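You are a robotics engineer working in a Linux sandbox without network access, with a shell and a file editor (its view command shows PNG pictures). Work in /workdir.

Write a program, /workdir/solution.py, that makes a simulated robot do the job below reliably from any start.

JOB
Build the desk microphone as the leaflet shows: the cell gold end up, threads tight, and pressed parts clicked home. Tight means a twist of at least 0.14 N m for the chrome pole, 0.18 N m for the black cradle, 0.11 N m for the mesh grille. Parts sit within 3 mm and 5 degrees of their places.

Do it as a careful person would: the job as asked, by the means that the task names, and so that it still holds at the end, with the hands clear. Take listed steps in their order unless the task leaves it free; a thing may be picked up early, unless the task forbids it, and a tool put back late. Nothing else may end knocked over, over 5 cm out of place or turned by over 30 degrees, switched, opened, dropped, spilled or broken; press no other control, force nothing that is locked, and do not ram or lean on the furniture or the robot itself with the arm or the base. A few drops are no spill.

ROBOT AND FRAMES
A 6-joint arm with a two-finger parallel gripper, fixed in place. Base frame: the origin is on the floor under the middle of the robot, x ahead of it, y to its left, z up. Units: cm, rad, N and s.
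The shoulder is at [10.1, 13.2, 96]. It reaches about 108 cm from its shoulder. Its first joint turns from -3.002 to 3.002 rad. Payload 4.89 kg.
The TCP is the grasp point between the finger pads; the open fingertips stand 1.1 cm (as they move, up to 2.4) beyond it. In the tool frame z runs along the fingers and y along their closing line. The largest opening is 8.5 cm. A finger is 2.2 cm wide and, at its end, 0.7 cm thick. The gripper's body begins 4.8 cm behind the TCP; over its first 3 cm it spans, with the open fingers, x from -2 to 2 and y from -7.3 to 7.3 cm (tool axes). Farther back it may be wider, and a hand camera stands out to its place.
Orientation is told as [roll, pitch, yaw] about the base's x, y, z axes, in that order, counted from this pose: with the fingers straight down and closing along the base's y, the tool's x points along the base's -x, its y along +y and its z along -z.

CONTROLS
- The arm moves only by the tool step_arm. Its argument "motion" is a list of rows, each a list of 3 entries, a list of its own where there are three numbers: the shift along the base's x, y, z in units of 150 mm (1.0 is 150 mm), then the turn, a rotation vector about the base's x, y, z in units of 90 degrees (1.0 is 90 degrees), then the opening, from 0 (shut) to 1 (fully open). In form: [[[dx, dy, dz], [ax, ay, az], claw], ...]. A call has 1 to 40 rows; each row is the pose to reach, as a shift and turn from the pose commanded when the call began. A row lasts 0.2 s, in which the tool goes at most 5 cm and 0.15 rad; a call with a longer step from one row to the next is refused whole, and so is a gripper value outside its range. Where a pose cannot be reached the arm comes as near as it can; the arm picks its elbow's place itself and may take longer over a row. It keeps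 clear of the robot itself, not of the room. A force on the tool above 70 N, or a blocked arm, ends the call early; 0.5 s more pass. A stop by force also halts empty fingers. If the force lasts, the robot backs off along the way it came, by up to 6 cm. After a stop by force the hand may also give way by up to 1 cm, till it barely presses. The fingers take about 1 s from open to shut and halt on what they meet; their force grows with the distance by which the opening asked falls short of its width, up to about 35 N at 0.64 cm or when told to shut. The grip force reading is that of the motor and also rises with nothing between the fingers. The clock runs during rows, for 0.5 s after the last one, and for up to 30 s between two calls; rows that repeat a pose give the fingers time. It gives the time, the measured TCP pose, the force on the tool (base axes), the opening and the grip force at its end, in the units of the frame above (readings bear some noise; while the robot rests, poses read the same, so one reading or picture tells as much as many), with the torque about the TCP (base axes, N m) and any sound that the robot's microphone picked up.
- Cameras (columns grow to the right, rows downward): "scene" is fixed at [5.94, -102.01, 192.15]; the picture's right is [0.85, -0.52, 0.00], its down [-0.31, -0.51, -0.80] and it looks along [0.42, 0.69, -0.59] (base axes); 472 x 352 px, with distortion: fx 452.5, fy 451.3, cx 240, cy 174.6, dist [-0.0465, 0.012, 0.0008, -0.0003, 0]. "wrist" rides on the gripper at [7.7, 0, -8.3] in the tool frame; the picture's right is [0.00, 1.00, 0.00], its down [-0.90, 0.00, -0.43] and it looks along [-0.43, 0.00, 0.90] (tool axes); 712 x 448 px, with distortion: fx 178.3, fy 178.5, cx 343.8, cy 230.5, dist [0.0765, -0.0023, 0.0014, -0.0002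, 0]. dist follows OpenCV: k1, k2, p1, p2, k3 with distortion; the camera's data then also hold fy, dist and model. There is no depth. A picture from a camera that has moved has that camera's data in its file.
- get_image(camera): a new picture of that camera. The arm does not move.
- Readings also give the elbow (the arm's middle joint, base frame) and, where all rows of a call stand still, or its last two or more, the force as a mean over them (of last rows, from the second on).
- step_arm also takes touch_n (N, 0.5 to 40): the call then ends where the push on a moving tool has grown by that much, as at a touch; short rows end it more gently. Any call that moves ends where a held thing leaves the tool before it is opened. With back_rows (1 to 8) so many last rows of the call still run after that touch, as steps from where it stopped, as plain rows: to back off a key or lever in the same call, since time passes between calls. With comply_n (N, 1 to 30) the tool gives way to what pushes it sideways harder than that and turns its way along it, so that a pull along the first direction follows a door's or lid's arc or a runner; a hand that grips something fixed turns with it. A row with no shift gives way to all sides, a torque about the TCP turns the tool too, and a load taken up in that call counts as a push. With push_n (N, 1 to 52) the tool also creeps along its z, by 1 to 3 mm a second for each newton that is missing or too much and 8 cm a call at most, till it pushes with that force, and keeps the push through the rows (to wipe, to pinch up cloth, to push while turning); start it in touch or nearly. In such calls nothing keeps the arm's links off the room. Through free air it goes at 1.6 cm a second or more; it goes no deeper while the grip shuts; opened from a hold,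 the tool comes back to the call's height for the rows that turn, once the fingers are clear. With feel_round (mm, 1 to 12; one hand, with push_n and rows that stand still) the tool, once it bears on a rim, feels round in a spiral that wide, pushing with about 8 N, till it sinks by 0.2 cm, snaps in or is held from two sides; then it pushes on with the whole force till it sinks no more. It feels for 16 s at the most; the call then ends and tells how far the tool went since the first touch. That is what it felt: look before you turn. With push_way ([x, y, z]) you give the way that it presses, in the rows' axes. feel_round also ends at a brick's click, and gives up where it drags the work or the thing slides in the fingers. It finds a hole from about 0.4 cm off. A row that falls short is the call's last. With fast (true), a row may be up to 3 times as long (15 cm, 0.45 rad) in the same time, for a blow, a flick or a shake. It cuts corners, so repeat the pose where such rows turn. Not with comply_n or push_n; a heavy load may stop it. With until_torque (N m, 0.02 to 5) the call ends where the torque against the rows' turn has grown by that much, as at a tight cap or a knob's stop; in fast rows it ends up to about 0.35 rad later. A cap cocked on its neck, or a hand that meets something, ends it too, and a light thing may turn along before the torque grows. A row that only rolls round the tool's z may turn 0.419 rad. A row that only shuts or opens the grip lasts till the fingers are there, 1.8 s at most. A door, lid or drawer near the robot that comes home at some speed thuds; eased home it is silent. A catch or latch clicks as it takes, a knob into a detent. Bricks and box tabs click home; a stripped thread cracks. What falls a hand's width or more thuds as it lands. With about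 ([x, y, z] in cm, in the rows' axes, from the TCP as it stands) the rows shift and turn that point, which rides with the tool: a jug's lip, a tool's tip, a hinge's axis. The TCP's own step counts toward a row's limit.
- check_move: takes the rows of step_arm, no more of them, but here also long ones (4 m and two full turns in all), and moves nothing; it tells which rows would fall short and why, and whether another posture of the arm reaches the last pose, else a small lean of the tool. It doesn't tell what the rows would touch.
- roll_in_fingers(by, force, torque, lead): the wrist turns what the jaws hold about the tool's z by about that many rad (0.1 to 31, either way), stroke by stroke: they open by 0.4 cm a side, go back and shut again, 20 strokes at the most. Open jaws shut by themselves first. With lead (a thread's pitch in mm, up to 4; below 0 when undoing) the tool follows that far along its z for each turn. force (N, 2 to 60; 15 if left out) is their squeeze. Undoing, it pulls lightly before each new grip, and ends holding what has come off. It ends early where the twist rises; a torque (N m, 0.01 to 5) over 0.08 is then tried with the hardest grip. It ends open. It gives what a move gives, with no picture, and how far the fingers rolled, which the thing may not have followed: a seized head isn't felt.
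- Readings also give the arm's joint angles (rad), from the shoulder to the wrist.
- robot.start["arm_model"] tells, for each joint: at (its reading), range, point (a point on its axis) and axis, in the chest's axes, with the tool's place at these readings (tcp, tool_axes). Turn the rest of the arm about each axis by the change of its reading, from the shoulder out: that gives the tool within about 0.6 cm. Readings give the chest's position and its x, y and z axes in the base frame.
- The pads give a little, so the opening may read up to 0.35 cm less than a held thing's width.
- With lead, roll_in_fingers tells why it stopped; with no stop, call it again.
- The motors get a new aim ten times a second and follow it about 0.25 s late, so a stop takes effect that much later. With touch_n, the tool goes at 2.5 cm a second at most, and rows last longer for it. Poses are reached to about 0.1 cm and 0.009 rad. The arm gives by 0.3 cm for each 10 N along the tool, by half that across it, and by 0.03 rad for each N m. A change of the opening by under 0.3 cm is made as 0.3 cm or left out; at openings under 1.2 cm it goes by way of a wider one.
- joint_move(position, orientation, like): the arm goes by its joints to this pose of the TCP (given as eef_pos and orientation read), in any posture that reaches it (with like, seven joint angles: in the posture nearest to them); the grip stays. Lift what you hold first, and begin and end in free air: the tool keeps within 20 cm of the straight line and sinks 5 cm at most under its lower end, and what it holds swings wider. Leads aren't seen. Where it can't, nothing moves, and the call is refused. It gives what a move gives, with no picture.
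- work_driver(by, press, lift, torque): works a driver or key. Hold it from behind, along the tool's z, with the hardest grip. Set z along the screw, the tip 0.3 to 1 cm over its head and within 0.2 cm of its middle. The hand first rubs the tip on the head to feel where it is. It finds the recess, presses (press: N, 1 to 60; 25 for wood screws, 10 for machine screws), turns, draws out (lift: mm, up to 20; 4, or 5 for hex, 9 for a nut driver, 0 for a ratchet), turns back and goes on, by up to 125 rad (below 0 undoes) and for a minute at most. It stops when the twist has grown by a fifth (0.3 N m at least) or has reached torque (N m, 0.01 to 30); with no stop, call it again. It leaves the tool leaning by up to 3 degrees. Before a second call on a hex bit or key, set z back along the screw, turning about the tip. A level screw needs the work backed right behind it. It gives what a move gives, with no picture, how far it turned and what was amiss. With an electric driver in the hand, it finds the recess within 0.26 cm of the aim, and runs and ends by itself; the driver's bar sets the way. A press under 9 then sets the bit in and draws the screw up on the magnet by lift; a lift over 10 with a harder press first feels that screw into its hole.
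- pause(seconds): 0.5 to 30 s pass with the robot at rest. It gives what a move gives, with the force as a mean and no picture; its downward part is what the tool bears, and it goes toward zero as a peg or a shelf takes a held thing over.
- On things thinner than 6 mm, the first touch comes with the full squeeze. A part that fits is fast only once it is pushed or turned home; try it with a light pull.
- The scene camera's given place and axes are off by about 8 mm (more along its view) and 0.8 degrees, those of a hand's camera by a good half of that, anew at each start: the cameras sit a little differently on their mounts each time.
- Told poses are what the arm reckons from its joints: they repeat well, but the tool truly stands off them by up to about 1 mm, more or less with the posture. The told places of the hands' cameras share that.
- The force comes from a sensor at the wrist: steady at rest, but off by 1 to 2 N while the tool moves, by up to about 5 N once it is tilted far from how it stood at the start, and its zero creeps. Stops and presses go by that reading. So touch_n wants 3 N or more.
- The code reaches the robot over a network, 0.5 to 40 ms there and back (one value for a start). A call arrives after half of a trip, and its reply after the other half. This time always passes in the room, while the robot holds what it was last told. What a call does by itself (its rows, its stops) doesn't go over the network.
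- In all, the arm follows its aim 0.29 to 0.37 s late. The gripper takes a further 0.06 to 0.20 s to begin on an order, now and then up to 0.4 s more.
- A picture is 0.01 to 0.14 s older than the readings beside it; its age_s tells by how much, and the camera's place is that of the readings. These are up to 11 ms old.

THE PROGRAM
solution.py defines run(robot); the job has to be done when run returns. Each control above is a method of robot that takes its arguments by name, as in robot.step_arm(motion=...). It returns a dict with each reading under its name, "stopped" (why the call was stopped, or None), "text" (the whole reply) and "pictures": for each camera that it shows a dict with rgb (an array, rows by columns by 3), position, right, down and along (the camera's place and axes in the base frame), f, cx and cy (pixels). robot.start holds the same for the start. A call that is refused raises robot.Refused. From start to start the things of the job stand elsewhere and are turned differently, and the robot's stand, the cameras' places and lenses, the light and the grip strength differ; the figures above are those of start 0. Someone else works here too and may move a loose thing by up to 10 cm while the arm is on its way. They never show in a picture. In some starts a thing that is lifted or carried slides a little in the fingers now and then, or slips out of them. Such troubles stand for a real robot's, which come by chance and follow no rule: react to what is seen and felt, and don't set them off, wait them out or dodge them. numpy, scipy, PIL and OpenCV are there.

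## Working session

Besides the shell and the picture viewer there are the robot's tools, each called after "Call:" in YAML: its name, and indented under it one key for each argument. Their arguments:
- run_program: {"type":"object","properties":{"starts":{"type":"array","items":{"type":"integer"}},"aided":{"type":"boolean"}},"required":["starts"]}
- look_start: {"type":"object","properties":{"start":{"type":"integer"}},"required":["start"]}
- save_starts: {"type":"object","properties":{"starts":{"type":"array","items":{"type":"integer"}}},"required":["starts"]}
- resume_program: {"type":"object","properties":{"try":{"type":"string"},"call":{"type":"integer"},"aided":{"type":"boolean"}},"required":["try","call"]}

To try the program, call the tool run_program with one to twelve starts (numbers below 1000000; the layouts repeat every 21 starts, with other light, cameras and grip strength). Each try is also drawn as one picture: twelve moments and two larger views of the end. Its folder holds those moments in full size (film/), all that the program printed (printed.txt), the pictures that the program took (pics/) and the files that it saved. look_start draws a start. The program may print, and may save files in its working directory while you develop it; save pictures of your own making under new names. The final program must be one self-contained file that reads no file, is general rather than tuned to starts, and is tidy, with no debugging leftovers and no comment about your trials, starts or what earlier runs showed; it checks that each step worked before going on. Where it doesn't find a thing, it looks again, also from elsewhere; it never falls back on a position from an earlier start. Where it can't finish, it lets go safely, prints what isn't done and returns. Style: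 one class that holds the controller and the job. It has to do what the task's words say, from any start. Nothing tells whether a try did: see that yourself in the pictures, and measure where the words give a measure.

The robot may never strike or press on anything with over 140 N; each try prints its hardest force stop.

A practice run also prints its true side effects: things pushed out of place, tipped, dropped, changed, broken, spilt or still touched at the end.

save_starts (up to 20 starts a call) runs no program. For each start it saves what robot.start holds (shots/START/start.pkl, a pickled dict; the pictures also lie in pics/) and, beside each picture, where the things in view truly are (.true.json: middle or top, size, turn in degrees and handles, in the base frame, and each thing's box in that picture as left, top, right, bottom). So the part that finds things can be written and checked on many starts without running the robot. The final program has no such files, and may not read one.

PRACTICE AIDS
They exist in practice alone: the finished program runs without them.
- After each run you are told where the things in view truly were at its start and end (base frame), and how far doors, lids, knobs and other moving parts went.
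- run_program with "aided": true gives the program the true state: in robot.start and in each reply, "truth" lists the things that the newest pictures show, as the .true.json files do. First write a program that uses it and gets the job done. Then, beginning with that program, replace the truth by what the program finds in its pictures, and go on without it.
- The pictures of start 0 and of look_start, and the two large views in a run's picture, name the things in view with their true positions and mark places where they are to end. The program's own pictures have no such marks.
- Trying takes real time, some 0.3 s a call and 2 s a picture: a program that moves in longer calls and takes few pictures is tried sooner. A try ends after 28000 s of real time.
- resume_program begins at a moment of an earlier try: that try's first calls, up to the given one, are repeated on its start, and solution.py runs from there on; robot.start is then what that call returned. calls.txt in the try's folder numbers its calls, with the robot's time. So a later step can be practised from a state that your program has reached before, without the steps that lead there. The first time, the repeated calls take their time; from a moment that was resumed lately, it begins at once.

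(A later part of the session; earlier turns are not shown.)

```bash
cd /workdir && cat src/c_cam.py src/d_fit.py
```

```text
# ---------------------------------------------------------------- pictures

def project(view, points):
    """Pixels of points in the base frame."""
    local = ((points - view.at[:3, 3]) @ view.at[:3, :3]).astype(np.float32)
    depth = np.maximum(local[..., 2], 1e-3)
    x, y = np.clip(local[..., 0] / depth, -3, 3), np.clip(local[..., 1] / depth, -3, 3)
    k1, k2, p1, p2, k3 = view.dist
    r2 = x * x + y * y
    gain = 1 + r2 * (k1 + r2 * (k2 + r2 * k3)) + 2 * (p1 * y + p2 * x)
    fx, fy, cx, cy = view.lens
    return np.stack([fx * (x * gain + p2 * r2) + cx, fy * (y * gain + p1 * r2) + cy], -1)


def sight_lines(view, pixels):
    """Directions of pixels in the camera's frame."""
    fx, fy, cx, cy = view.lens
    flat = cv2.undistortPointsIter(np.reshape(pixels, (-1, 1, 2)).astype(float), np.array([[fx, 0, cx], [0, fy, cy], [0, 0, 1]]),
                                   np.array(view.dist), None, None, (3, 40, 1e-8))[:, 0]
    return np.c_[flat, np.ones(len(flat))]


def sample(image, pixels):
    """Bilinear values of an image, zero outside it."""
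    flat = pixels.reshape(-1, 2).astype(np.float32)
    rows = np.r_[flat, np.zeros((1024 - len(flat) % 1024, 2), np.float32)].reshape(-1, 1024, 2)
    values = cv2.remap(image, rows, None, cv2.INTER_LINEAR).reshape((-1,) + image.shape[2:])
    return values[:len(flat)].reshape(pixels.shape[:-1] + image.shape[2:])


def hidden(view, points, solids):
    """Which points lie behind one of the solids."""
    way = view.at[:3, 3] - points
    reach, way = length(way), unit(way)
    gone, behind = np.full(len(points), 0.3), np.zeros(len(points), bool)
    for _ in range(16):
        free = distance(solids, points + way * np.minimum(gone, reach)[:, None])
        behind |= free < -0.08
        gone += np.maximum(free, 0.35)
    return behind


def outline(view, body, at):
    """Which crease samples of a body show as lines in the picture."""
    eye = (view.at[:3, 3] - at[:3, 3]) @ at[:3, :3]
    way = eye - body.creases[:, :3]
    one, other = (np.einsum('ij,ij->i', way, body.creases[:, k:k + 3]) > 0 for k in (6, 9))
    return (one != other) | (one & other & (body.creases[:, 13] > 0))


def on_table(view, pixels):
    way = sight_lines(view, pixels) @ view.at[:3, :3].T
    return view.at[:3, 3] + way * ((TABLE - view.at[2, 3]) / np.minimum(way[:, 2], -1e-3))[:, None]


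def covered(view, clouds):
    """Which pixels lie within the outline of one of the clouds of points."""
    mask = np.zeros(view.rgb.shape[:2], np.uint8)
    for points in clouds:
        points = points[(points - view.at[:3, 3]) @ view.at[:3, 2] > 1]
        if len(points):
            cv2.fillConvexPoly(mask, cv2.convexHull(np.round(project(view, points)).astype(np.int32)), 1)
    return mask > 0


def mask_hand(view, margin):
    """Marks the pixels that the gripper leaves open."""
    corners = unit(np.array([way for way in product((-1, 0, 1), repeat=3) if any(way)], float))
    balls = hand_balls(view.opening)[:-2]
    view.open = np.float32(~covered(view, carry(view.tool, balls[:, None, :3] + corners * (balls[:, 3, None, None] + margin))))


def explained(view, things):
    """A picture in which the colours that known things account for speak for nothing else."""
    colours = view.colours.copy()
    for name, at in things.items():
        body, motley = SHAPES[name], name in ('leaflet', 'fern', 'pen pot')
        inside = covered(view, map(edge_points, placed(body.solids if name == 'leaflet' else body.bulk, at)))
        chances = [log_chance(colours[inside, :3], k) - motley for k in (range(len(LOOKS)) if motley else body.finishes)]
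        colours[inside, 3] = np.max([colours[inside, 3], *chances], 0)
    return SimpleNamespace(**{**vars(view), 'colours': colours})


def develop(view, is_top):
    """Expresses a picture's colours relative to the wooden top, which cancels exposure and colour cast."""
    rgb = cv2.GaussianBlur(view.rgb.astype(np.float32), (0, 0), 0.7)
    pixels = np.mgrid[4:rgb.shape[1]:8, 4:rgb.shape[0]:8].reshape(2, -1).T
    seen = sample(rgb, pixels)
    wooden = uncovered(view, pixels) & (seen[:, 0] > 1.15 * seen[:, 2]) & (seen[:, 0] < 1.55 * seen[:, 1]) & (seen[:, 0] > 45)
    top = wooden & is_top(on_table(view, pixels))
    rgb /= np.median(seen[next((choice for choice in (top, wooden) if choice.sum() > 30), slice(None))], 0) + 1e-3
    grey = rgb.mean(2, keepdims=True)
    view.tones = grey / np.float32(np.sqrt(3)) + 2 * (rgb - grey)
    colours = np.log(rgb + .08) - np.float32(np.log(1.08))
    colours = colours @ np.float32([[1 / 3, 1, -.5], [1 / 3, 0, 1], [1 / 3, -1, -.5]])
    usual = sum((.7 if name == 'wood' else .3 / len(LOOKS)) * np.exp(log_chance(colours, k)) for k, name in enumerate(LOOKS))
    view.colours = np.dstack([colours, np.log(usual)])


def log_chance(colours, finish):
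    look = np.float32(list(LOOKS.values()))[finish]
    off = (colours - look[..., :3]) / look[..., 3:]
    return -4 * np.log1p(np.einsum('...i,...i->...', off, off) / 5) - np.log(look[..., 3:].prod(-1))


def uncovered(view, pixels):
    return sample(view.open, pixels) > 0.99


# ---------------------------------------------------------------- finding things

EDGE_STEP, EDGE_WORTH = 0.3, 12.0
# The tilts in degrees at which a part can come to rest, besides upright.
TILTS = {'pole': [90], 'ring': [90], 'cradle': [90, 180, 54], 'barrel': [90, 180], 'cell': [90, 180], 'capsule': [90, 180],
         'grille': [90, 180], 'shield': [90]}


def likeness(view, pixels, finish):
    """Log odds that pixels show the given finishes."""
    seen = sample(view.colours, pixels)
    return np.clip(log_chance(seen[..., :3], finish) - seen[..., 3], -3, 3)


def faces_seen(view, faces, poses):
    """The places of face samples, the pixels that each covers and its finish. Chrome that mirrors the top can't be seen."""
    points, normals = carry(poses, faces[:, :3]), faces[:, 3:6] @ np.swapaxes(poses[..., :3, :3], -1, -2)
    way = view.at[:3, 3] - points
    facing, finish = np.sum(way * normals, -1), faces[:, 7].astype(int)
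    mirrors = np.isin(finish, METALS) & (2 * facing * normals[..., 2] < way[..., 2])
    area = faces[:, 6] * np.maximum(facing, 0) / length(way) ** 3 * view.lens[0] ** 2 * ~(mirrors & (finish == METALS[0]))
    return points, area, np.where(mirrors, FINISHES.index('mirror'), finish)


def marks(view, body, at, solids, count, rng):
    """Samples of the faces and lines of a body that a picture should show, with their weights."""
    solids = solids + placed(body.solids, at)

    def choose(rows, shown):
        shown = np.flatnonzero(shown)
        rows = rows[rng.permutation(shown)[:count]]
        points = carry(at, rows[:, :3])
        keep = uncovered(view, project(view, points)) & ~hidden(view, points, solids)
        return rows[keep], points[keep], len(shown) / max(len(rows), 1)

    faces, _, share = choose(body.faces, faces_seen(view, body.faces, at)[1] > 0)
    _, area, finish = faces_seen(view, faces, at)
    area *= share
    lines, points, share = choose(body.creases, outline(view, body, at))
    along = (project(view, points + .05 * lines[:, 3:6] @ at[:3, :3].T) - project(view, points)) / .05
    return SimpleNamespace(view=view, faces=faces[:, :3], finish=finish, area=area, lines=lines[:, :3],
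                           across=unit(along)[:, ::-1] * [1, -1], span=share * lines[:, 12] * length(along))


def agreement(seen, poses, reach=1.0):
    """How well the colours and the lines of a picture agree with a body at each of the poses."""
    view = seen.view
    colours = likeness(view, project(view, carry(poses, seen.faces)), seen.finish) @ seen.area
    pixels = project(view, carry(poses, seen.lines))
    step = length(sample(view.tones, pixels + reach * seen.across) - sample(view.tones, pixels - reach * seen.across))
    return colours, (step / (step + EDGE_STEP)) @ seen.span


def freedoms(shifts=(), turns=()):
    return np.array([np.r_[shift, 0, 0, 0] for shift in shifts] + [np.r_[0, 0, 0, vector] for vector in turns])


def on_top(shift, yaw):
    """The freedom of a thing that rests on the top."""
    return freedoms([shift * X, shift * Y], [yaw * Z])


def middle(body, at):
    return at[..., :3, 3] + body.height / 2 * at[..., :3, 2]


def fit(views, body, at, freedom, solids=(), count=160, rounds=10):
    """The pose near a guess that agrees best with the pictures.

    Each row of freedom is a likely error of the guess: a shift and a turn about the body's middle.
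    """
    rng = np.random.default_rng(0)
    pivot, best, spread = middle(body, at), np.zeros(len(freedom)), np.eye(len(freedom))

    def moved(amounts):
        change = amounts @ freedom
        axes = turn(change[..., 3:])
        return pose(pivot + change[..., :3] - axes @ pivot, axes) @ at

    seen = [marks(view, body, at, list(solids), count, rng) for view in views]
    for stage in range(rounds):
        if stage == rounds // 2:
            seen = [marks(view, body, moved(best), list(solids), count, rng) for view in views]
        tries = rng.multivariate_normal(np.zeros(len(best)), spread, 10 * len(best) + 10)
        tries = np.clip(best + np.r_[tries, -tries], -4, 4)
        poses, reach = moved(tries), 2.0 if stage < rounds // 3 else 1.0
        score = sum(colours + EDGE_WORTH / reach * lines for colours, lines in (agreement(one, poses, reach) for one in seen))
        elite = tries[np.argsort(-score)[:len(tries) // 7]]
        spread = .25 * spread + .75 * (elite - best).T @ (elite - best) / len(elite)
        best = elite.mean(0)
    at = moved(best)
    colours, lines = np.sum([agreement(one, at) for one in seen], 0)
    area, span = sum(one.area.sum() for one in seen), sum(one.span.sum() for one in seen)
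    colour, sharpness = colours / max(area, 1), lines / max(span, 1)
    return SimpleNamespace(at=at, score=colours + EDGE_WORTH * lines, area=area, colour=colour, lines=sharpness,
                           quality=colour + 8 * sharpness)


def rests(name, yaws):
    """The ways in which a thing can rest over the origin, upright first and then on its side, each in so many turns as matter."""
    body, ways = SHAPES[name], []
    for tilt in [0] + TILTS.get(name, []):
        axes = about(Y, tilt * DEGREE)
        sunk = -.8 if name == 'shield' and not tilt else (body.creases[:, :3] @ axes[2]).min() * bool(tilt)
        ways.append(spins(yaws if tilt % 180 or name in ('block', 'books', 'shield') else 1) @ pose((-body.heart * axes[0, 2], 0, -sunk), axes))
    return ways


def ground(spots, things):
    """Frames on what would bear a part over spots of the top: the top itself, the books, the block or the base's slope."""
    frames = pose(spots)
    for name in things.keys() & {'books', 'block'}:
        frames[distance(placed(SHAPES[name].solids, things[name]), spots + Z) < 0, 2, 3] += SHAPES[name].height
    if 'base' in things:
        out = spots - things['base'][:3, 3]
        on = length(out) < SHAPES['base'].radius
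        frames[on] = pose(spots[on] + np.outer(1.91 - .187 * length(out[on]), Z), turn(.185 * np.cross(Z, unit(out[on]))))
    return frames


def candidates(views, name, frames, solids):
    """Resting poses of a thing on those frames where the pictures show its colours and nothing else is."""
    body, poses = SHAPES[name], []
    around = about(Z, np.arange(4) * np.pi / 2) @ X * (body.radius + 1.5)

    def shows(view, points):
        pixels = project(view, points)
        return uncovered(view, pixels) * np.max([likeness(view, pixels, k) for k in body.finishes], 0)

    for way in rests(name, 16):
        hearts = carry(frames @ way[0], body.heart * Z[None])
        promise = sum(shows(view, hearts)[:, 0] - shows(view, hearts + around).mean(1) / 3 for view in views)
        poses.extend((frames[np.argsort(-promise)[:6000 // len(way)], None] @ way).reshape(-1, 4, 4))
    points = carry(np.array(poses), body.faces[::len(body.faces) // 16, :3])
    return np.array(poses)[np.sum(distance(solids, points) < -.3, 1) < 3]


def varied(poses, body, most):
    """The leading poses, but only so many that point one way in one hand's breadth of the top."""
    counts, keep = {}, []
    for kind in map(tuple, np.c_[middle(body, poses)[:, :2] // 5, np.round(poses[:, :3, 2] * 1.3)]):
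        counts[kind] = counts.get(kind, 0) + 1
        keep.append(counts[kind] <= most)
    return poses[np.array(keep, bool)]


def search(views, body, poses, solids, count=12):
    """Fits that start from the likeliest of many rough poses, each placed or turned unlike those before it."""
    rng, found = np.random.default_rng(0), []

    def colour_score(view):
        points, area, finish = faces_seen(view, faces, poses)
        pixels = project(view, points)
        return np.sum(area / faces[:, 6] * uncovered(view, pixels) * (likeness(view, pixels, finish) + .6), 1)

    for samples in (30, 200):
        faces = body.faces[rng.choice(len(body.faces), samples, p=body.faces[:, 6] / body.faces[:, 6].sum())]
        poses = varied(poses[np.argsort(-sum(map(colour_score, views)))], body, 12)[:1000]
    while len(poses) and len(found) < count:
        found.append(fit(views, body, poses[0], on_top(.4 + body.radius / 20, .15), solids, 100, 6))
        poses = poses[(length(middle(body, poses) - middle(body, poses[0])) > 3) | (poses[:, :3, 2] @ poses[0, :3, 2] < .6)]
    return found


def spots_on(at, half_depth, half_width, step):
    """A grid of points about the origin of a level frame."""
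    return carry(at, np.mgrid[-half_depth:half_depth:step, -half_width:half_width:step, 0:1].reshape(3, -1).T)


def bareness(views, points):
    """Mean log odds that the pictures show bare wood at points of the top."""
    seen = [(uncovered(view, pixels), likeness(view, pixels, 0)) for view in views for pixels in [project(view, points)]]
    return (sum(shown * odds for shown, odds in seen) - 1) / (sum(shown for shown, _ in seen) + .3)


def find_top(views, leaflet):
    """The wooden top as a flat box, from the steps in the pictures at its front edge and ends."""
    frames = leaflet @ pose(-15 * X, about(Z, np.arange(-.2, .2, .015)))
    maps = bareness(views, spots_on(frames, 30, 90, .5)).reshape(-1, 120, 360)
    across = maps[:, :, 100:280].mean(2)
    k, front = np.unravel_index(np.argmax(across[:, 2:60] - across[:, :58]), (len(frames), 58))
    right, left = np.flatnonzero(np.percentile(maps[k, front + 3:front + 25], 70, axis=0) > -1.3)[[0, -1]] / 2 - 90
    front, back = (front + 1) / 2 - 30, 25
    return solid(frames[k] @ pose(((front + back) / 2, (left + right) / 2, 0)), (back - front) / 2, 0, (left - right) / 2)


def calibrated(views, things, mount):
    """The hand camera's offset from its told place that makes the pictures of things agree."""
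    names, sightings = list(things), []
    for view, (k, name) in product(views, enumerate(names)):
        body, at = SHAPES[name], things[name]
        others = [one for other in names if other != name for one in placed(SHAPES[other].solids, things[other])]
        way = middle(body, at) - view.at[:3, 3]
        across = unit(np.cross(way, view.at[:3, 1]))
        found = fit([view], body, at, freedoms([.25 * across, .25 * unit(np.cross(way, across))]), others, rounds=8)
        whole = faces_seen(view, body.faces, at)[1].sum()
        if found.area > .7 * whole and found.colour > .8:
            sightings.append((view.told, unit((middle(body, found.at) - view.at[:3, 3]) @ view.at[:3, :3]), k))
    if len(sightings) < 12:
        return mount
    told, ways, which = (np.array(column) for column in zip(*sightings))
    places = np.array([middle(SHAPES[name], things[name]) for name in names])

    def misses(x):
        eyes = told @ pose(x[:3], turn(x[3:6]))
        points = places + np.c_[x[6:].reshape(-1, 2), np.zeros(len(names))]
        seen = unit(np.einsum('ni,nij->nj', points[which] - eyes[:, :3, 3], eyes[:, :3, :3]))
        return np.r_[(seen - ways).ravel() / .002, x[:3] / .5, x[3:6] / .01, x[6:]]

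    x = least_squares(misses, np.zeros(6 + 2 * len(names)), loss='soft_l1').x
    return pose(x[:3], turn(x[3:6]))
```

```bash
cd /workdir && cat src/e_plan.py
```

```text
# ---------------------------------------------------------------- the parts and how to hold them

OPEN, GAPE, LIFT, SLIDE, MARGIN = 8.5, 1.7, 3.0, 3.5, 0.3


def spec(width, stretch, tip, seat, loose, fixing, tight=0.0, probe=0.0):
    """What the hand has to know of a part.

    width, stretch: the width by which it is held, and the stretch of its axis that has this width
    tip: the height of the fingertips on it when it is held from above
    seat, loose: the height of its foot over the top when it is fixed, and how far above that it rests before
    tight: the least twist for its thread
    probe: the opening at which the fingertips touch its top
    """
    return SimpleNamespace(width=width, stretch=stretch, tip=tip, seat=seat, loose=loose, fixing=fixing, tight=tight, probe=probe)


PARTS = {
    'pole': spec(2.2, (0, 6), 2.6, 2.2, .6, 'screw', tight=.14),
    'ring': spec(3.2, (0, .9), .2, 8.2, 0, 'lay', probe=1.8),
    'cradle': spec(4.8, (1.4, 4.2), 1.3, 9.1, .6, 'screw', tight=.18, probe=3.6),
    'barrel': spec(3.8, (.3, 6.9), 3.2, 10.9, .15, 'press'),
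    'cell': spec(1.4, (0, 5), 3.7, 15.5, .3, 'lay'),
    'capsule': spec(2.8, (0, 3), .5, 18.7, .15, 'press'),
    'grille': spec(4.3, (0, 4.2), .6, 17.85, .4, 'screw', tight=.11),
    'shield': spec(1.6, (1.4, 4.4), 2.0, 1.7, .25, 'press'),
}
ROUND = [name for name in PARTS if name != 'shield']


def seat(name):
    """A part's place in the frame of the base."""
    return pose(PARTS[name].seat * Z + SOCKET * (name == 'shield'))


def stack(names):
    """The model of the base with the named parts on its axis."""
    bodies = [(SHAPES['base'], 0)] + [(SHAPES[name], PARTS[name].seat) for name in names]
    pieces = [[np.c_[rows[:, :3] + height * Z, rows[:, 3:]] for rows in (body.faces, body.creases)] for body, height in bodies]
    solids = [one for body, height in bodies for one in placed(body.solids, pose(height * Z))]
    return shape(pieces, solids, SHAPES['base'].radius, max(body.height + height for body, height in bodies))


def upright(at):
    return at[..., 2, 2] > .995


def grasp(name, pitch, height, depth):
    """The tool's pose in a part's frame with the fingertips so deep past that height of its axis."""
    axes = hand_axes(0, pitch)
    return pose(height * Z + (depth - fingertip(PARTS[name].width)) * axes[:, 2], axes)


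def grasps(name, pitches):
    """The ways to hold a part at those pitches, all round it, and how firm each is."""
    part, found = PARTS[name], []
    axis, body = np.outer(np.arange(*part.stretch, .05), Z), hand_balls(part.width)
    body = body[body[:, 3] > .8]
    radii = body[:, 3] - .15 + .08 * np.maximum(length(body[:, :3]) - 6, 0)
    for pitch, height, depth in product(pitches, np.linspace(part.stretch[0], part.stretch[1] + 1.5, 11), (-1.8, -1.3, -.8, -.5, -.2, .1, .4, .8, 1.3, 2)):
        tool = grasp(name, pitch * DEGREE, height, depth)
        across, _, along = (carry(np.linalg.inv(tool), axis) - fingertip(part.width) * Z).T
        pinched = axis[(abs(across) < PAD_HALF_WIDTH - .3) & (along < 0) & (along > -PAD_LENGTH), 2]
        if .05 * len(pinched) > min(.9, .5 * np.ptp(part.stretch)) and np.all(
                distance(SHAPES[name].solids, carry(drawn_back(tool, [0, 1.5, 3]), body[:, :3])) > radii):
            found.append((tool, .5 * min(.05 * len(pinched), 2.8) - .15 * abs(pinched.mean() - np.mean(part.stretch)) + .2 * min(depth, 1)))
    tools, firmness = map(np.array, zip(*found))
    return (spins(48)[:, None] @ tools).reshape(-1, 4, 4), np.tile(firmness, 48)


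# ---------------------------------------------------------------- planning

def room(tools, opening, solids, load=np.zeros((0, 3))):
    """The least clearance of arm, hand and load (points in the tool frame) at each tool pose; negative where it won't do.

    The hand's balls grow with their distance from the fingers. The gap to the top, which is well known, counts threefold,
    and the joints' leeway counts as a gap too.
    """
    joints, hand = joints_for(tools), hand_balls(opening)
    points = np.r_[hand[:, :3], load]
    radii = np.r_[hand[:, 3] + .05 * np.maximum(length(hand[:, :3]) - 5, 0), np.zeros(len(load))]
    result = np.minimum(20 * leeway(joints), 3 * np.min(tools[..., 2, :3] @ points.T + tools[..., 2, 3:] - radii - TABLE, -1))
    usable = result > -1
    arm = arm_at(joints[usable])[1]
    arm_gaps = np.minimum(distance(solids, arm), arm[..., 2] - TABLE) - ARM_RADII
    for point in load[length(load) > 9][::4]:
        arm_gaps[:, :-5] = np.minimum(arm_gaps, length(arm - carry(tools[usable], point[None])) - ARM_RADII)[:, :-5]
    gaps = distance(solids, carry(tools[usable], points)) - radii
    result[usable] = np.minimum(result[usable], np.minimum(gaps.min(-1), arm_gaps.min(-1)))
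    return result


def drawn_back(tools, by):
    return tools @ pose(np.multiply.outer(-np.asarray(by, float), Z))


def lead(name, holds):
    """How far the open hand has to draw back from a grasp to be clear of the part."""
    points = carry(np.linalg.inv(holds), SHAPES[name].faces[::37, :3])
    return np.max(np.where(abs(points[..., 0]) < 2, fingertip(PARTS[name].width) - points[..., 2], 0), -1) + 1.5


def room_to_handle(name, at, holds, solids):
    """The clearance for the open hand to come and go along its fingers, and for the shut hand to go up and down."""
    tools, width = at @ holds, PARTS[name].width
    result = np.where((tools[:, 2, 2] < -.25) & (abs(tools[:, 2, 1]) < .3), 9.0, -9.0)
    leads = np.zeros(len(tools))
    leads[result > 0] = lead(name, holds[result > 0] if holds.ndim == 3 else holds)
    for back, up, gape in ((0, 0, 0), (0, 0, GAPE), (0, LIFT, 0), (.35, 0, GAPE), (.7, 0, GAPE), (1, 0, GAPE)):
        usable = result > 0
        there = shifted(drawn_back(tools[usable], back * leads[usable]), up * Z)
        arm = carry(np.broadcast_to(np.linalg.inv(at), tools.shape)[usable], arm_at(joints_for(there))[1] - up * Z)
        result[usable] = np.min([result[usable], room(there, width + gape, solids), np.min(distance(SHAPES[name].solids, arm) - ARM_RADII, -1)], 0)
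    return result


def plan_centring(name, at, solids, margin=MARGIN):
    """Two grasps from above, a quarter turn apart, that centre a standing part in the fingers, or None."""
    holds = spins(24) @ grasp(name, 0, PARTS[name].tip, 0)
    gaps, rolls = np.minimum(room_to_handle(name, at, holds, solids), 1.5), joints_for(at @ holds)[:, 5]
    pairs = [[k, (k + 6) % 24] for k in range(24) if abs(rolls[k] - rolls[(k + 6) % 24]) < 2]
    best = max(pairs, key=lambda pair: gaps[pair].sum() + 3 * gaps[pair].min() - .1 * abs(rolls[pair[1]]))
    return holds[best] if upright(at) and gaps[best].min() > margin else None


def plan_transfer(name, at, pitches, goals, costs, solids, whim):
    """A grasp that takes a part from its pose to a goal, and that goal, or None.

    Each row of goals has its cost. The whim gives random numbers that vary the choice.
    """
    def ease(tools, gaps):
        worth = np.interp(gaps, (0, MARGIN, 1.2), (-6, .6, 2.4)) + tools[:, 2, 2] ** 2 - 3 * abs(tools[:, 2, 1])
        return np.where(gaps > 0, worth, -np.inf)

    holds, worth = grasps(name, sorted({side * pitch for pitch in pitches for side in (-1, 1)}))
    goals, costs = goals.reshape(-1, 4, 4), np.repeat(costs + whim(len(costs)), goals.shape[1])
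    worth += ease(at @ holds, room_to_handle(name, at, holds, solids)) + whim(len(holds))
    best, best_worth, tried = None, -np.inf, {}
    for k in np.argsort(-worth):
        if not len(goals) or worth[k] + 3.4 - costs.min() <= best_worth:
            break
        lean = (*np.round(holds[k, :3, 2], 1), holds[k, 2, 0] > 0)
        tried[lean] = tried.get(lean, 0) + 1
        if tried[lean] <= max(3, 40 // len(goals)):
            total = worth[k] + ease(goals @ holds[k], room_to_handle(name, goals, holds[k], solids)) - costs
            total -= .3 * abs(joints_for(goals @ holds[k]) - joints_for(at @ holds[k])).max(-1)
            if total.max() > best_worth:
                best, best_worth = (holds[k], goals[total.argmax()]), total.max()
    return best


def rotation_between(start, end):
    return Rotation.from_matrix(np.reshape(end[..., :3, :3] @ np.swapaxes(start[..., :3, :3], -1, -2), (-1, 3, 3))).as_rotvec()


def straight(start, end, step, angle_step=.12):
    """Poses at even steps along a line, the end included."""
    shift, swing = end[:3, 3] - start[:3, 3], rotation_between(start, end)[0]
    count = int(max(length(shift) / step, length(swing) / angle_step)) + 1
    share = np.arange(1, count + 1)[:, None] / count
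    return pose(start[:3, 3] + share * shift, turn(share * swing) @ start[:3, :3])


def through(stations, taut):
    """Tool poses, a row's step apart, as the joints go evenly from station to station. If taut, the TCP goes straight."""
    poses = []
    for start, end in zip(stations, stations[1:]):
        fine = arm_at(np.linspace(start, end, 9))[0]
        steps = max(length(np.diff(fine[:, :3, 3], axis=0)).max() / 2.5, length(rotation_between(fine[:-1], fine[1:])).max() / .125)
        leg = arm_at(np.linspace(start, end, int(8 * steps) + 2))[0]
        if taut:
            leg[:, :3, 3] = np.linspace(leg[0, :3, 3], leg[-1, :3, 3], len(leg))
        poses.extend(leg[1:])
    return np.array(poses)


def way_out(tool, clearance, rng):
    """Joint angles along a way up from between things, each step to where there is most room."""
    stations = []
    for _ in range(24):
        steps = rng.normal(size=(80, 6))
        tries = pose(tool[:3, 3] + .6 * steps[:, :3] + Z, turn(steps[:, 3:] * [.04, .04, .07]) @ tool[:3, :3])
        tool = tries[np.argmax(np.minimum(clearance(tries), 4) + .15 * steps[:, 2] - .03 * length(steps) ** 2)]
        stations.append(joints_for(tool))
    return stations


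def route(start, goal, clearance, cruise, rng, risk=None):
    """A clear way between tool poses, or None: that of least risk, or else one as little above the cruising height as can be."""
    ends = np.array([start, goal])
    inward, heights = unit((SHOULDER - ends[:, :3, 3]) * [1, 1, 0]), ends[:, 2, 3]

    def plain_ways():
        if heights.min() > cruise or length((goal - start)[:3, 3]) < 5:
            yield []
        for back, up in sorted(product((0, -5, 6, 14, 24), (0, 3, 7, 12, 18, 25, 32)), key=lambda way: 2 * abs(way[0]) + way[1]):
            for levels in (max(*heights, cruise), np.maximum(heights, cruise)):
                yield joints_for(shifted(ends, np.outer(levels - heights + up, Z) + back * inward))
        yield []

    def winding_ways():
        outs = [way_out(end, clearance, rng) for end in ends]
        for first, second in sorted(product((2, 5, 10, 16, 24), repeat=2), key=sum):
            yield outs[0][:first] + outs[1][:second][::-1]
        for back, up in product((8, 20), (0, 12)):
            between = shifted(arm_at(np.array([outs[0][-1], outs[1][-1]]))[0], up * Z + back * inward)
            yield outs[0] + list(joints_for(between)) + outs[1][::-1]

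    at_ends, best, least = clearance(ends), None, np.inf
    for ways in (plain_ways, winding_ways, winding_ways, winding_ways) * bool(at_ends[1] > -.4):
        options = (through([joints_for(start), *way, joints_for(goal)], taut)
                   for way in ways() if all(leeway(joints) > 0 for joints in way) for taut in (False, True))
        for poses in sorted(options, key=risk) if risk else options:
            cost = risk(poses) if risk else 1
            if cost >= least:
                return best
            gaps, ramp = clearance(poses), np.min(at_ends + .2 * length(poses[:, None, :3, 3] - ends[:, :3, 3]), 1) - .25
            cost *= 1 + np.max(np.minimum(ramp, 2) - gaps, initial=0) ** 2
            if cost < least and np.all(gaps > np.minimum(ramp, .4)):
                best, least = poses, cost
        if best is not None and ways is winding_ways:
            break
    return best
```

```bash
cd /workdir && sed -n 1,350p src/f_job.py
```

```text
# ---------------------------------------------------------------- the job

CAMERA = np.array([7.7, 0.0, -8.2])
# The camera's place in the leaflet's frame, and the hand's yaw and pitch in degrees.
VIEWPOINTS = [(-48, 6, 28, 0, 45), (-32, 32, 38, -10, 15), (-24, 34, 38, -70, 0), (-26, 22, 37, 0, -5), (-32, 5, 38, 0, 15),
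              (-26, -15, 38, 0, 0), (-32, -28, 38, 10, 15), (-24, -36, 38, 70, 0)]
SEARCH_ORDER = [('base', 'fern', 'books', 'cradle', 'capsule', 'ring'), ('shield', 'pen pot', 'block', 'barrel', 'grille', 'cell', 'pole')]
SHIELD_PITCHES = (38, 41, 45, 50, 55, 60, 66, 72)
ATTEMPTS = 8
DOWN = [0, 0, -1]


def plain_to_see(name, found, bar=2.2):
    """Whether a fit shows the thing; the microphone's parts have to show their lines as well as their colours."""
    return found.quality > bar and found.lines > .22 if name in ('base', *PARTS) else found.colour > .3


class Setback(Exception):
    """A step has not gone as planned."""


class MicrophoneBuilder:
    """Drives the arm and builds the microphone, part by part."""

    def __init__(self, robot):
        self.robot, self.reply, self.rng = robot, robot.start, np.random.default_rng(0)
        self.opening = OPEN
        self.mount = np.eye(4)                          # the hand camera's offset from its told place
        self.top, self.walls = None, []
        self.things, self.built = {}, []
        self.leads = {}                                 # other places for each thing that has not been seen from close up
        self.vacant = []                                # spots where the part whose turn it is was looked for in vain
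        self.stands = []                                # the poses in which the block holds the shield
        self.held, self.hold, self.gripped = None, None, 0    # the part in the hand, the tool's pose in its frame, the opening on it
        self.offered, self.clicked, self.setbacks = False, False, 0    # how it stands with the part whose turn it is

    # ------------------------------------------------------------ moving

    @property
    def tool(self):
        return pose(self.reply['eef_pos'], Rotation.from_euler('xyz', self.reply['orientation']).as_matrix() @ hand_axes(0))

    def move(self, poses, still=3, **options):
        """Goes through tool poses in one call. Tells whether a touch or twist that was asked for has ended it."""
        tool, poses = self.tool, np.array([*poses] + [poses[-1]] * still)
        rows = zip((poses[:, :3, 3] - tool[:3, 3]) / 15, rotation_between(tool, poses) / (np.pi / 2))
        try:
            self.reply = self.robot.step_arm(motion=[[shift.tolist(), swing.tolist(), self.opening / OPEN] for shift, swing in rows], **options)
        except self.robot.Refused as refusal:
            raise Setback(f'a move was refused: {refusal}')
        stop = self.reply['stopped'] or ''
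        self.clicked |= self.offered and 'snap' in self.reply['text']
        if self.held and ('left the tool' in stop or self.reply['opening'] < self.gripped - .45):
            name, self.reply = self.held, self.robot.pause(seconds=.5)
            self.gripped = self.reply['opening']
            if self.gripped < self.opening + .3:
                self.offered, self.held = self.over_seat(), None
                self.forget(name)
            raise Setback(f'the {name} has slipped')
        if stop and (not options or 'blocked' in stop) or 'leant' in self.reply['text']:
            raise Setback(stop or 'the arm has met something')
        if not options and length((poses[-1] - self.tool)[:3, 3]) > 1:
            raise Setback('the arm has fallen short')
        return bool(stop)

    def follow(self, poses, rows=20, **options):
        """Goes through any number of poses, until something asked for ends it."""
        return any(self.move(poses[k:k + rows], **options) for k in range(0, len(poses), rows))

    def glide(self, goal):
        self.follow(straight(self.tool, goal, 1.5))

    def settle(self, goal):
        """Goes to a pose close by and takes up what the play in the joints leaves of the move."""
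        for _ in range(3):
            if length((goal - self.tool)[:3, 3]) > .04 or length((goal - self.tool)[:3, 2]) > .007:
                self.glide(goal)

    def feel_towards(self, goal, slow=1.5, force=4):
        """Goes straight to a pose, the last stretch slowly, and tells whether a touch has ended it."""
        way = (goal - self.tool)[:3, 3]
        near = shifted(goal, -unit(way) * min(slow, length(way)))
        return self.follow(np.r_[straight(self.tool, near, .45), straight(near, goal, .15)], 37, touch_n=force)

    def press(self, force):
        """Pushes slowly down on what the tool bears on, until the force is reached."""
        self.move(straight(self.tool, shifted(self.tool, -2.5 * Z), .07), touch_n=force)
        self.ease()

    def ease(self):
        """Lets the tool just bear on what is under it."""
        self.move([self.tool], 8, push_n=1.5, push_way=DOWN)

    def rolled(self, angle, step):
        """The poses, in stretches that suit a call, by which the tool turns about its own axis."""
        count = int(abs(angle) / step) + 1
        for rows in np.array_split(np.arange(count), int(abs(angle) / min(2.4, 34 * step)) + 1):
            yield self.tool @ pose(0 * Z, about(Z, angle / count * np.arange(1, len(rows) + 1)))

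    def grip(self, opening):
        self.opening = opening
        self.move([self.tool], 0)

    def obstacles(self, *but):
        return self.walls + [one for name, at in self.things.items() if name not in but for one in placed(SHAPES[name].bulk, at)]

    def peril(self, points):
        """How likely a part that is let fall from each point is to roll off the top."""
        return np.exp(distance([(*self.top[:3], 99)], points) / (2 + .4 * np.maximum(points[..., 2] - TABLE, 0)))

    def travel(self, goal, opening=None, avoid=()):
        """Goes to a pose through free air, setting the opening on the way. Room is left for a held part to slide."""
        solids, opening = self.obstacles(self.held) + list(avoid), self.opening if opening is None else opening
        widest = min(max(self.reply['opening'], opening), OPEN)
        load = carry(np.linalg.inv(self.hold), SHAPES[self.held].faces[::12, :3]) if self.held else jaw_space(widest)

        def clearance(tools):
            gaps = room(tools, widest, solids + [solid(TABLE * Z, 300, .3)], load)
            if self.held:
                return np.minimum(gaps, np.maximum(distance(solids, carry(tools, load) - SLIDE * Z).min(-1) + 1.6, 1))
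            return gaps

        def risk(tools):
            places = carry(tools, load.mean(0)[None])
            return np.sum(.05 + .015 * (places[..., 2] - TABLE) + self.peril(places))

        poses = route(self.tool, goal, clearance, 0 if self.held else TABLE + 12, self.rng, risk if self.held else None)
        if poses is None:
            raise Setback('there is no clear way')
        self.opening = opening
        self.follow(poses)

    # ------------------------------------------------------------ looking

    def look(self, is_top=None):
        picture = self.robot.get_image(camera='wrist')['pictures']['wrist']
        told = pose(picture['position'], np.column_stack([picture[key] for key in ('right', 'down', 'along')]))
        view = SimpleNamespace(rgb=picture['rgb'], told=told, at=told @ self.mount, dist=[float(k) for k in picture['dist']],
                               lens=[float(picture[key]) for key in ('f', 'fy', 'cx', 'cy')], tool=self.tool, opening=self.reply['opening'])
        mask_hand(view, .15)
        develop(view, is_top or self.before_leaflet)
        return view

    def before_leaflet(self, points):
        ahead, aside, _ = carry(np.linalg.inv(self.things['leaflet']), points).T
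        return (ahead > -29) & (ahead < -10) & (abs(aside) < 45)

    def screens(self, *but):
        """The solids that may hide something in a picture."""
        things = {**self.things, self.held: self.tool @ np.linalg.inv(self.hold)} if self.held else self.things
        return [one for name, at in things.items() if name not in but for one in placed(SHAPES[name].solids, at)]

    def find_leaflet(self):
        """Looks for the leaflet, which stands behind the parts, first where the room's camera is aimed."""
        camera = self.robot.start['pictures']['scene']
        aim = camera['position'] + (TABLE - camera['position'][2]) / camera['along'][2] * np.array(camera['along'])
        for swing in (0, .3, -.3, .7, -.7):
            spot = SHOULDER + about(Z, swing) @ (aim - SHOULDER)
            bearing = heading(spot - SHOULDER)
            self.travel(pose(SHOULDER + about(Z, bearing) @ [55, 0, 26], hand_axes(bearing, .45)), OPEN)
            view = self.look(lambda points: length(points - spot) < 25)
            spots = spots_on(pose(spot, about(Z, bearing)) @ pose(20 * X), 30, 45, 2)
            poses = pose(spots[:, None], about(Z, bearing + np.arange(-.7, .7, .08))).reshape(-1, 4, 4)
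            found = max(search([view], SHAPES['leaflet'], poses, []), key=lambda found: found.quality * found.area ** .2)
            found = fit([view], SHAPES['leaflet'], found.at, on_top(.7, .05))
            if found.colour > .4 and found.lines > .25:
                self.things['leaflet'] = found.at
                return
        raise Setback('the leaflet is not to be seen')

    def tour(self, offset):
        """Pictures of the whole top, taken from above everything on it."""
        leaflet, views = self.things['leaflet'], []
        for *place, yaw, pitch in VIEWPOINTS:
            tool = leaflet @ pose(place + offset, hand_axes(yaw * DEGREE, pitch * DEGREE)) @ pose(-CAMERA)
            while joints_for(tool)[2] < .35:
                tool = shifted(tool, unit((SHOULDER - tool[:3, 3]) * [1, 1, 0]))
            self.travel(tool, OPEN, [solid(leaflet @ pose(-12 * X), 22, 24.5, 90)] * bool(views))
            views.append(self.look())
        return views

    def survey(self, name):
        """Finds the top and everything on it but a part that may be on the base, and looks from elsewhere for what is missing."""
        if 'leaflet' not in self.things:
            self.find_leaflet()
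        skipped = [name] * (self.offered and name != 'shield')
        for offset in np.roll([[0, 0, 0], [4, 9, 0], [-3, -9, 0]], max(self.setbacks - 1, 0), 0):
            self.take_stock(self.tour(offset), skipped)
            if all(part in self.things or part in skipped for part in ('base', *PARTS)):
                return
        for needed in ('base', name):
            if needed not in (*self.things, *skipped):
                self.setbacks += ATTEMPTS // 3
                raise Setback(f'the {needed} is not to be seen')

    def take_stock(self, views, skipped):
        self.put('leaflet', self.refit('leaflet', views, .8).at)
        at, depth, width, _ = self.top = self.top or find_top(views, self.things['leaflet'])
        self.walls = [solid(at @ pose((depth + 20) * X), 20, 200, 200)] + [solid(at @ pose(side * (width + 19) * Y), 200, 200, 20) for side in (-1, 1)]
        for name in [name for name in self.things if name not in ('leaflet', *self.built)]:
            if name in skipped or not plain_to_see(name, self.refit(name, views, .2)):
                self.forget(name)
        for names in SEARCH_ORDER:
            for name in names:
                if name not in (*self.things, *self.built, *skipped):
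                    self.locate(name, views)
            small = {name: at for name, at in self.things.items() if name == 'base' or name in PARTS}
            self.mount = calibrated(views, small, self.mount)
            for view in views:
                view.at = view.told @ self.mount
                mask_hand(view, .1)
            for name in [name for name in self.things if name not in self.built]:
                self.put(name, self.refit(name, views, .2).at)

    def sightings(self, name, views, spots):
        """Places over spots of the top where the pictures may show a thing, the likeliest first."""
        body, others = SHAPES[name], {other: at for other, at in self.things.items() if other != name}
        views, frames = [explained(view, others) for view in views], ground(spots, others if name in ROUND else {})
        fits = search(views, body, candidates(views, name, frames, self.obstacles(name)), self.screens(name), 12 + 4 * self.setbacks)
        fits, places = sorted(fits, key=lambda found: -found.quality * found.area ** .2), []
        while fits and fits[0].quality > 1.2:
            near = [length(middle(body, found.at) - middle(body, fits[0].at)) < 3 + body.height / 3 for found in fits]
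            places.append(max(compress(fits, near), key=lambda found: found.score).at)
            fits = list(compress(fits, np.logical_not(near)))
        return places

    def locate(self, name, views):
        """Searches the whole top for a thing. Other places where it might be are kept as leads."""
        body, (at, depth, width, _) = SHAPES[name], self.top
        spots = spots_on(at, depth, width - 5, max(.6, body.radius / 4))
        if name == 'block' and 'shield' in self.things and upright(self.things['shield']):
            spots = spots[length(spots - self.things['shield'][:3, 3]) < 7]
        places = sorted(self.sightings(name, views, spots), key=lambda at: any(length(middle(body, at) - spot) < 4 for spot in self.vacant))
        if places:
            found = fit(views, body, places[0], on_top(.3 + body.radius / 50, .05), self.screens())
            if name in PARTS or plain_to_see(name, found):
                self.put(name, found.at)
                self.leads[name] = places[1:3]

    def put(self, name, at):
        """Notes where a thing is; what is built goes with the base."""
        self.things[name] = at
        if name == 'base':
            self.things.update({part: at @ seat(part) for part in self.built})

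    def forget(self, name):
        for lost in [name] + self.built * (name == 'base'):
            del self.things[lost]

    def refit(self, name, views, shift, yaw=.05):
        at = self.things[name]
        round_and_upright = name not in ('shield', 'block', 'books', 'leaflet') and abs(at[2, 2]) > .95
        return fit(views, SHAPES[name], at, on_top(shift, 0 if round_and_upright else yaw), self.screens(name))

    def confirm(self, name):
        """Makes sure by one more picture that a thing has not been moved."""
        views = [self.look()]
        here, near = self.refit(name, views, .04, .005), self.refit(name, views, .4)
        if not plain_to_see(name, here) or here.score < .62 * near.score:
            raise Setback(f'the {name} is not where it was')

    def overhead(self, at, height):
        """Poses of the tool all round an axis, so high over its foot, leaning as little as the reach allows."""
        leans = turn(np.outer(np.arange(0, .5, .04), unit(np.cross(at[:3, 3] - SHOULDER, Z) * [1, 1, 0])))
        return first_in_reach(pose(at[:3, 3] + height * Z, leans @ hand_axes(heading(at[:3, 3])))) @ spins(24)

    def look_down(self, at, height):
        """Pictures of a standing thing from two opposite sides, which cancels the camera's errors."""
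        tools, views = self.overhead(at, height + 4), []
        gaps, rolls = np.minimum(room(tools, OPEN, self.obstacles()), 2), joints_for(tools)[:, 5]
        first = np.argmax(np.minimum(gaps, np.roll(gaps, 12)) - .1 * abs(abs(rolls) - np.pi / 2) - .01 * abs(rolls - joints_for(self.tool)[5]))
        for tool in tools[[first, first - 12]]:
            self.travel(tool, OPEN)
            views.append(self.look())
        return views

    def examine(self, name):
        """Measures the axis of the base with what is built on it, and with the next part if that has been offered."""
        names = [self.built] + [self.built + [name]] * (self.offered and name != 'shield')
        for _ in range(3):
            base = self.things['base']
            views = self.look_down(base, stack(names[-1]).height)
            fits = max(([fit([view], stack(parts), base, on_top(.15, 0), self.screens('base', *names[-1]), 400) for view in views]
                        for parts in names), key=lambda pair: sum(found.score for found in pair))
            if not all(plain_to_see('base', found) for found in fits):
                break
            self.put('base', np.mean([found.at for found in fits], 0))
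            if length((self.things['base'] - base)[:3, 3]) < .35:
                return
        raise Setback('the base is not where it was')

    def study(self, point, away):
        """Slanting pictures of a point from up to three sides that lie far apart, or none if there is no room."""
        for further, pitch in product((0, 3, 7, 12), (.6, .4)):
            tools = drawn_back(pose(point) @ spins(24) @ pose(0 * Z, hand_axes(0, pitch)), away + further)
            tools = tools[room(tools, 6, self.obstacles(), jaw_space(6)) > 1.2]
            if len(tools) > 2:
                break
        else:
            return []
        sides = tools[:, :3, 2] * [1, 1, 0]
        apart = length(sides[:, None] - sides) ** .5
        trio = np.unravel_index(np.argmax(apart[:, :, None] + apart[:, None] + apart), apart.shape + (len(tools),))
        views = []
        for tool in sorted(tools[list(set(trio))], key=lambda tool: joints_for(tool)[5]):
            self.travel(tool, 6)
            views.append(self.look())
        return views

    def make_out(self, name, views):
        """The pose of a part at or near its noted place as pictures from close up show it, or None.

        It rests on its ground, unless there is something to prop it up.
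        """
        body, screens = SHAPES[name], self.screens(name)
        spots = spots_on(pose((*middle(body, self.things[name])[:2], TABLE)), 11, 11, .6)
        flat = [fit(views, body, at, on_top(.2, .05), screens) for at in [self.things[name], *self.sightings(name, views, spots)[:2]]]
        propped = [found for found in flat if name == 'shield' or gap(body, found.at, self.obstacles(name)) < .5]
        for size in (1, .5):
            propped = [fit(views, body, found.at, size * freedoms(.4 * np.eye(3), .15 * np.eye(3)), screens, rounds=14) for found in propped]
        fits = [(share * found.score, found.at) for share, kind in ((1, flat), (.85, propped)) for found in kind
                if plain_to_see(name, found, 3) and gap(body, found.at, screens) > -.4]
        return max(fits, key=lambda fit: fit[0], default=(0, None))[1]

    def inspect(self, name):
        """Looks at a part from close up. Where it has been moved it is followed, and where it is not there, so are the other leads."""
        body, leads = SHAPES[name], [self.things[name], *self.leads.pop(name, [])]
        for _ in range(5):
            self.things[name] = leads.pop(0)
            spot = middle(body, self.things[name])
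            views = self.study(spot, 7)
            at = self.make_out(name, views) if views else None
            if at is not None and length(middle(body, at) - spot) < 3:
                return self.put(name, at)
            self.vacant.append(spot)
            leads[:0] = [at] * (at is not None)
            if not leads:
                break
        self.forget(name)
        raise Setback(f'the {name} is not where it was')

    def measure_shield(self, shift):
        """Measures the standing shield from above."""
        found = self.refit('shield', self.look_down(self.things['shield'], SHAPES['shield'].height), shift)
        if not plain_to_see('shield', found):
            raise Setback('the shield is not where it was')
        return found.at
```

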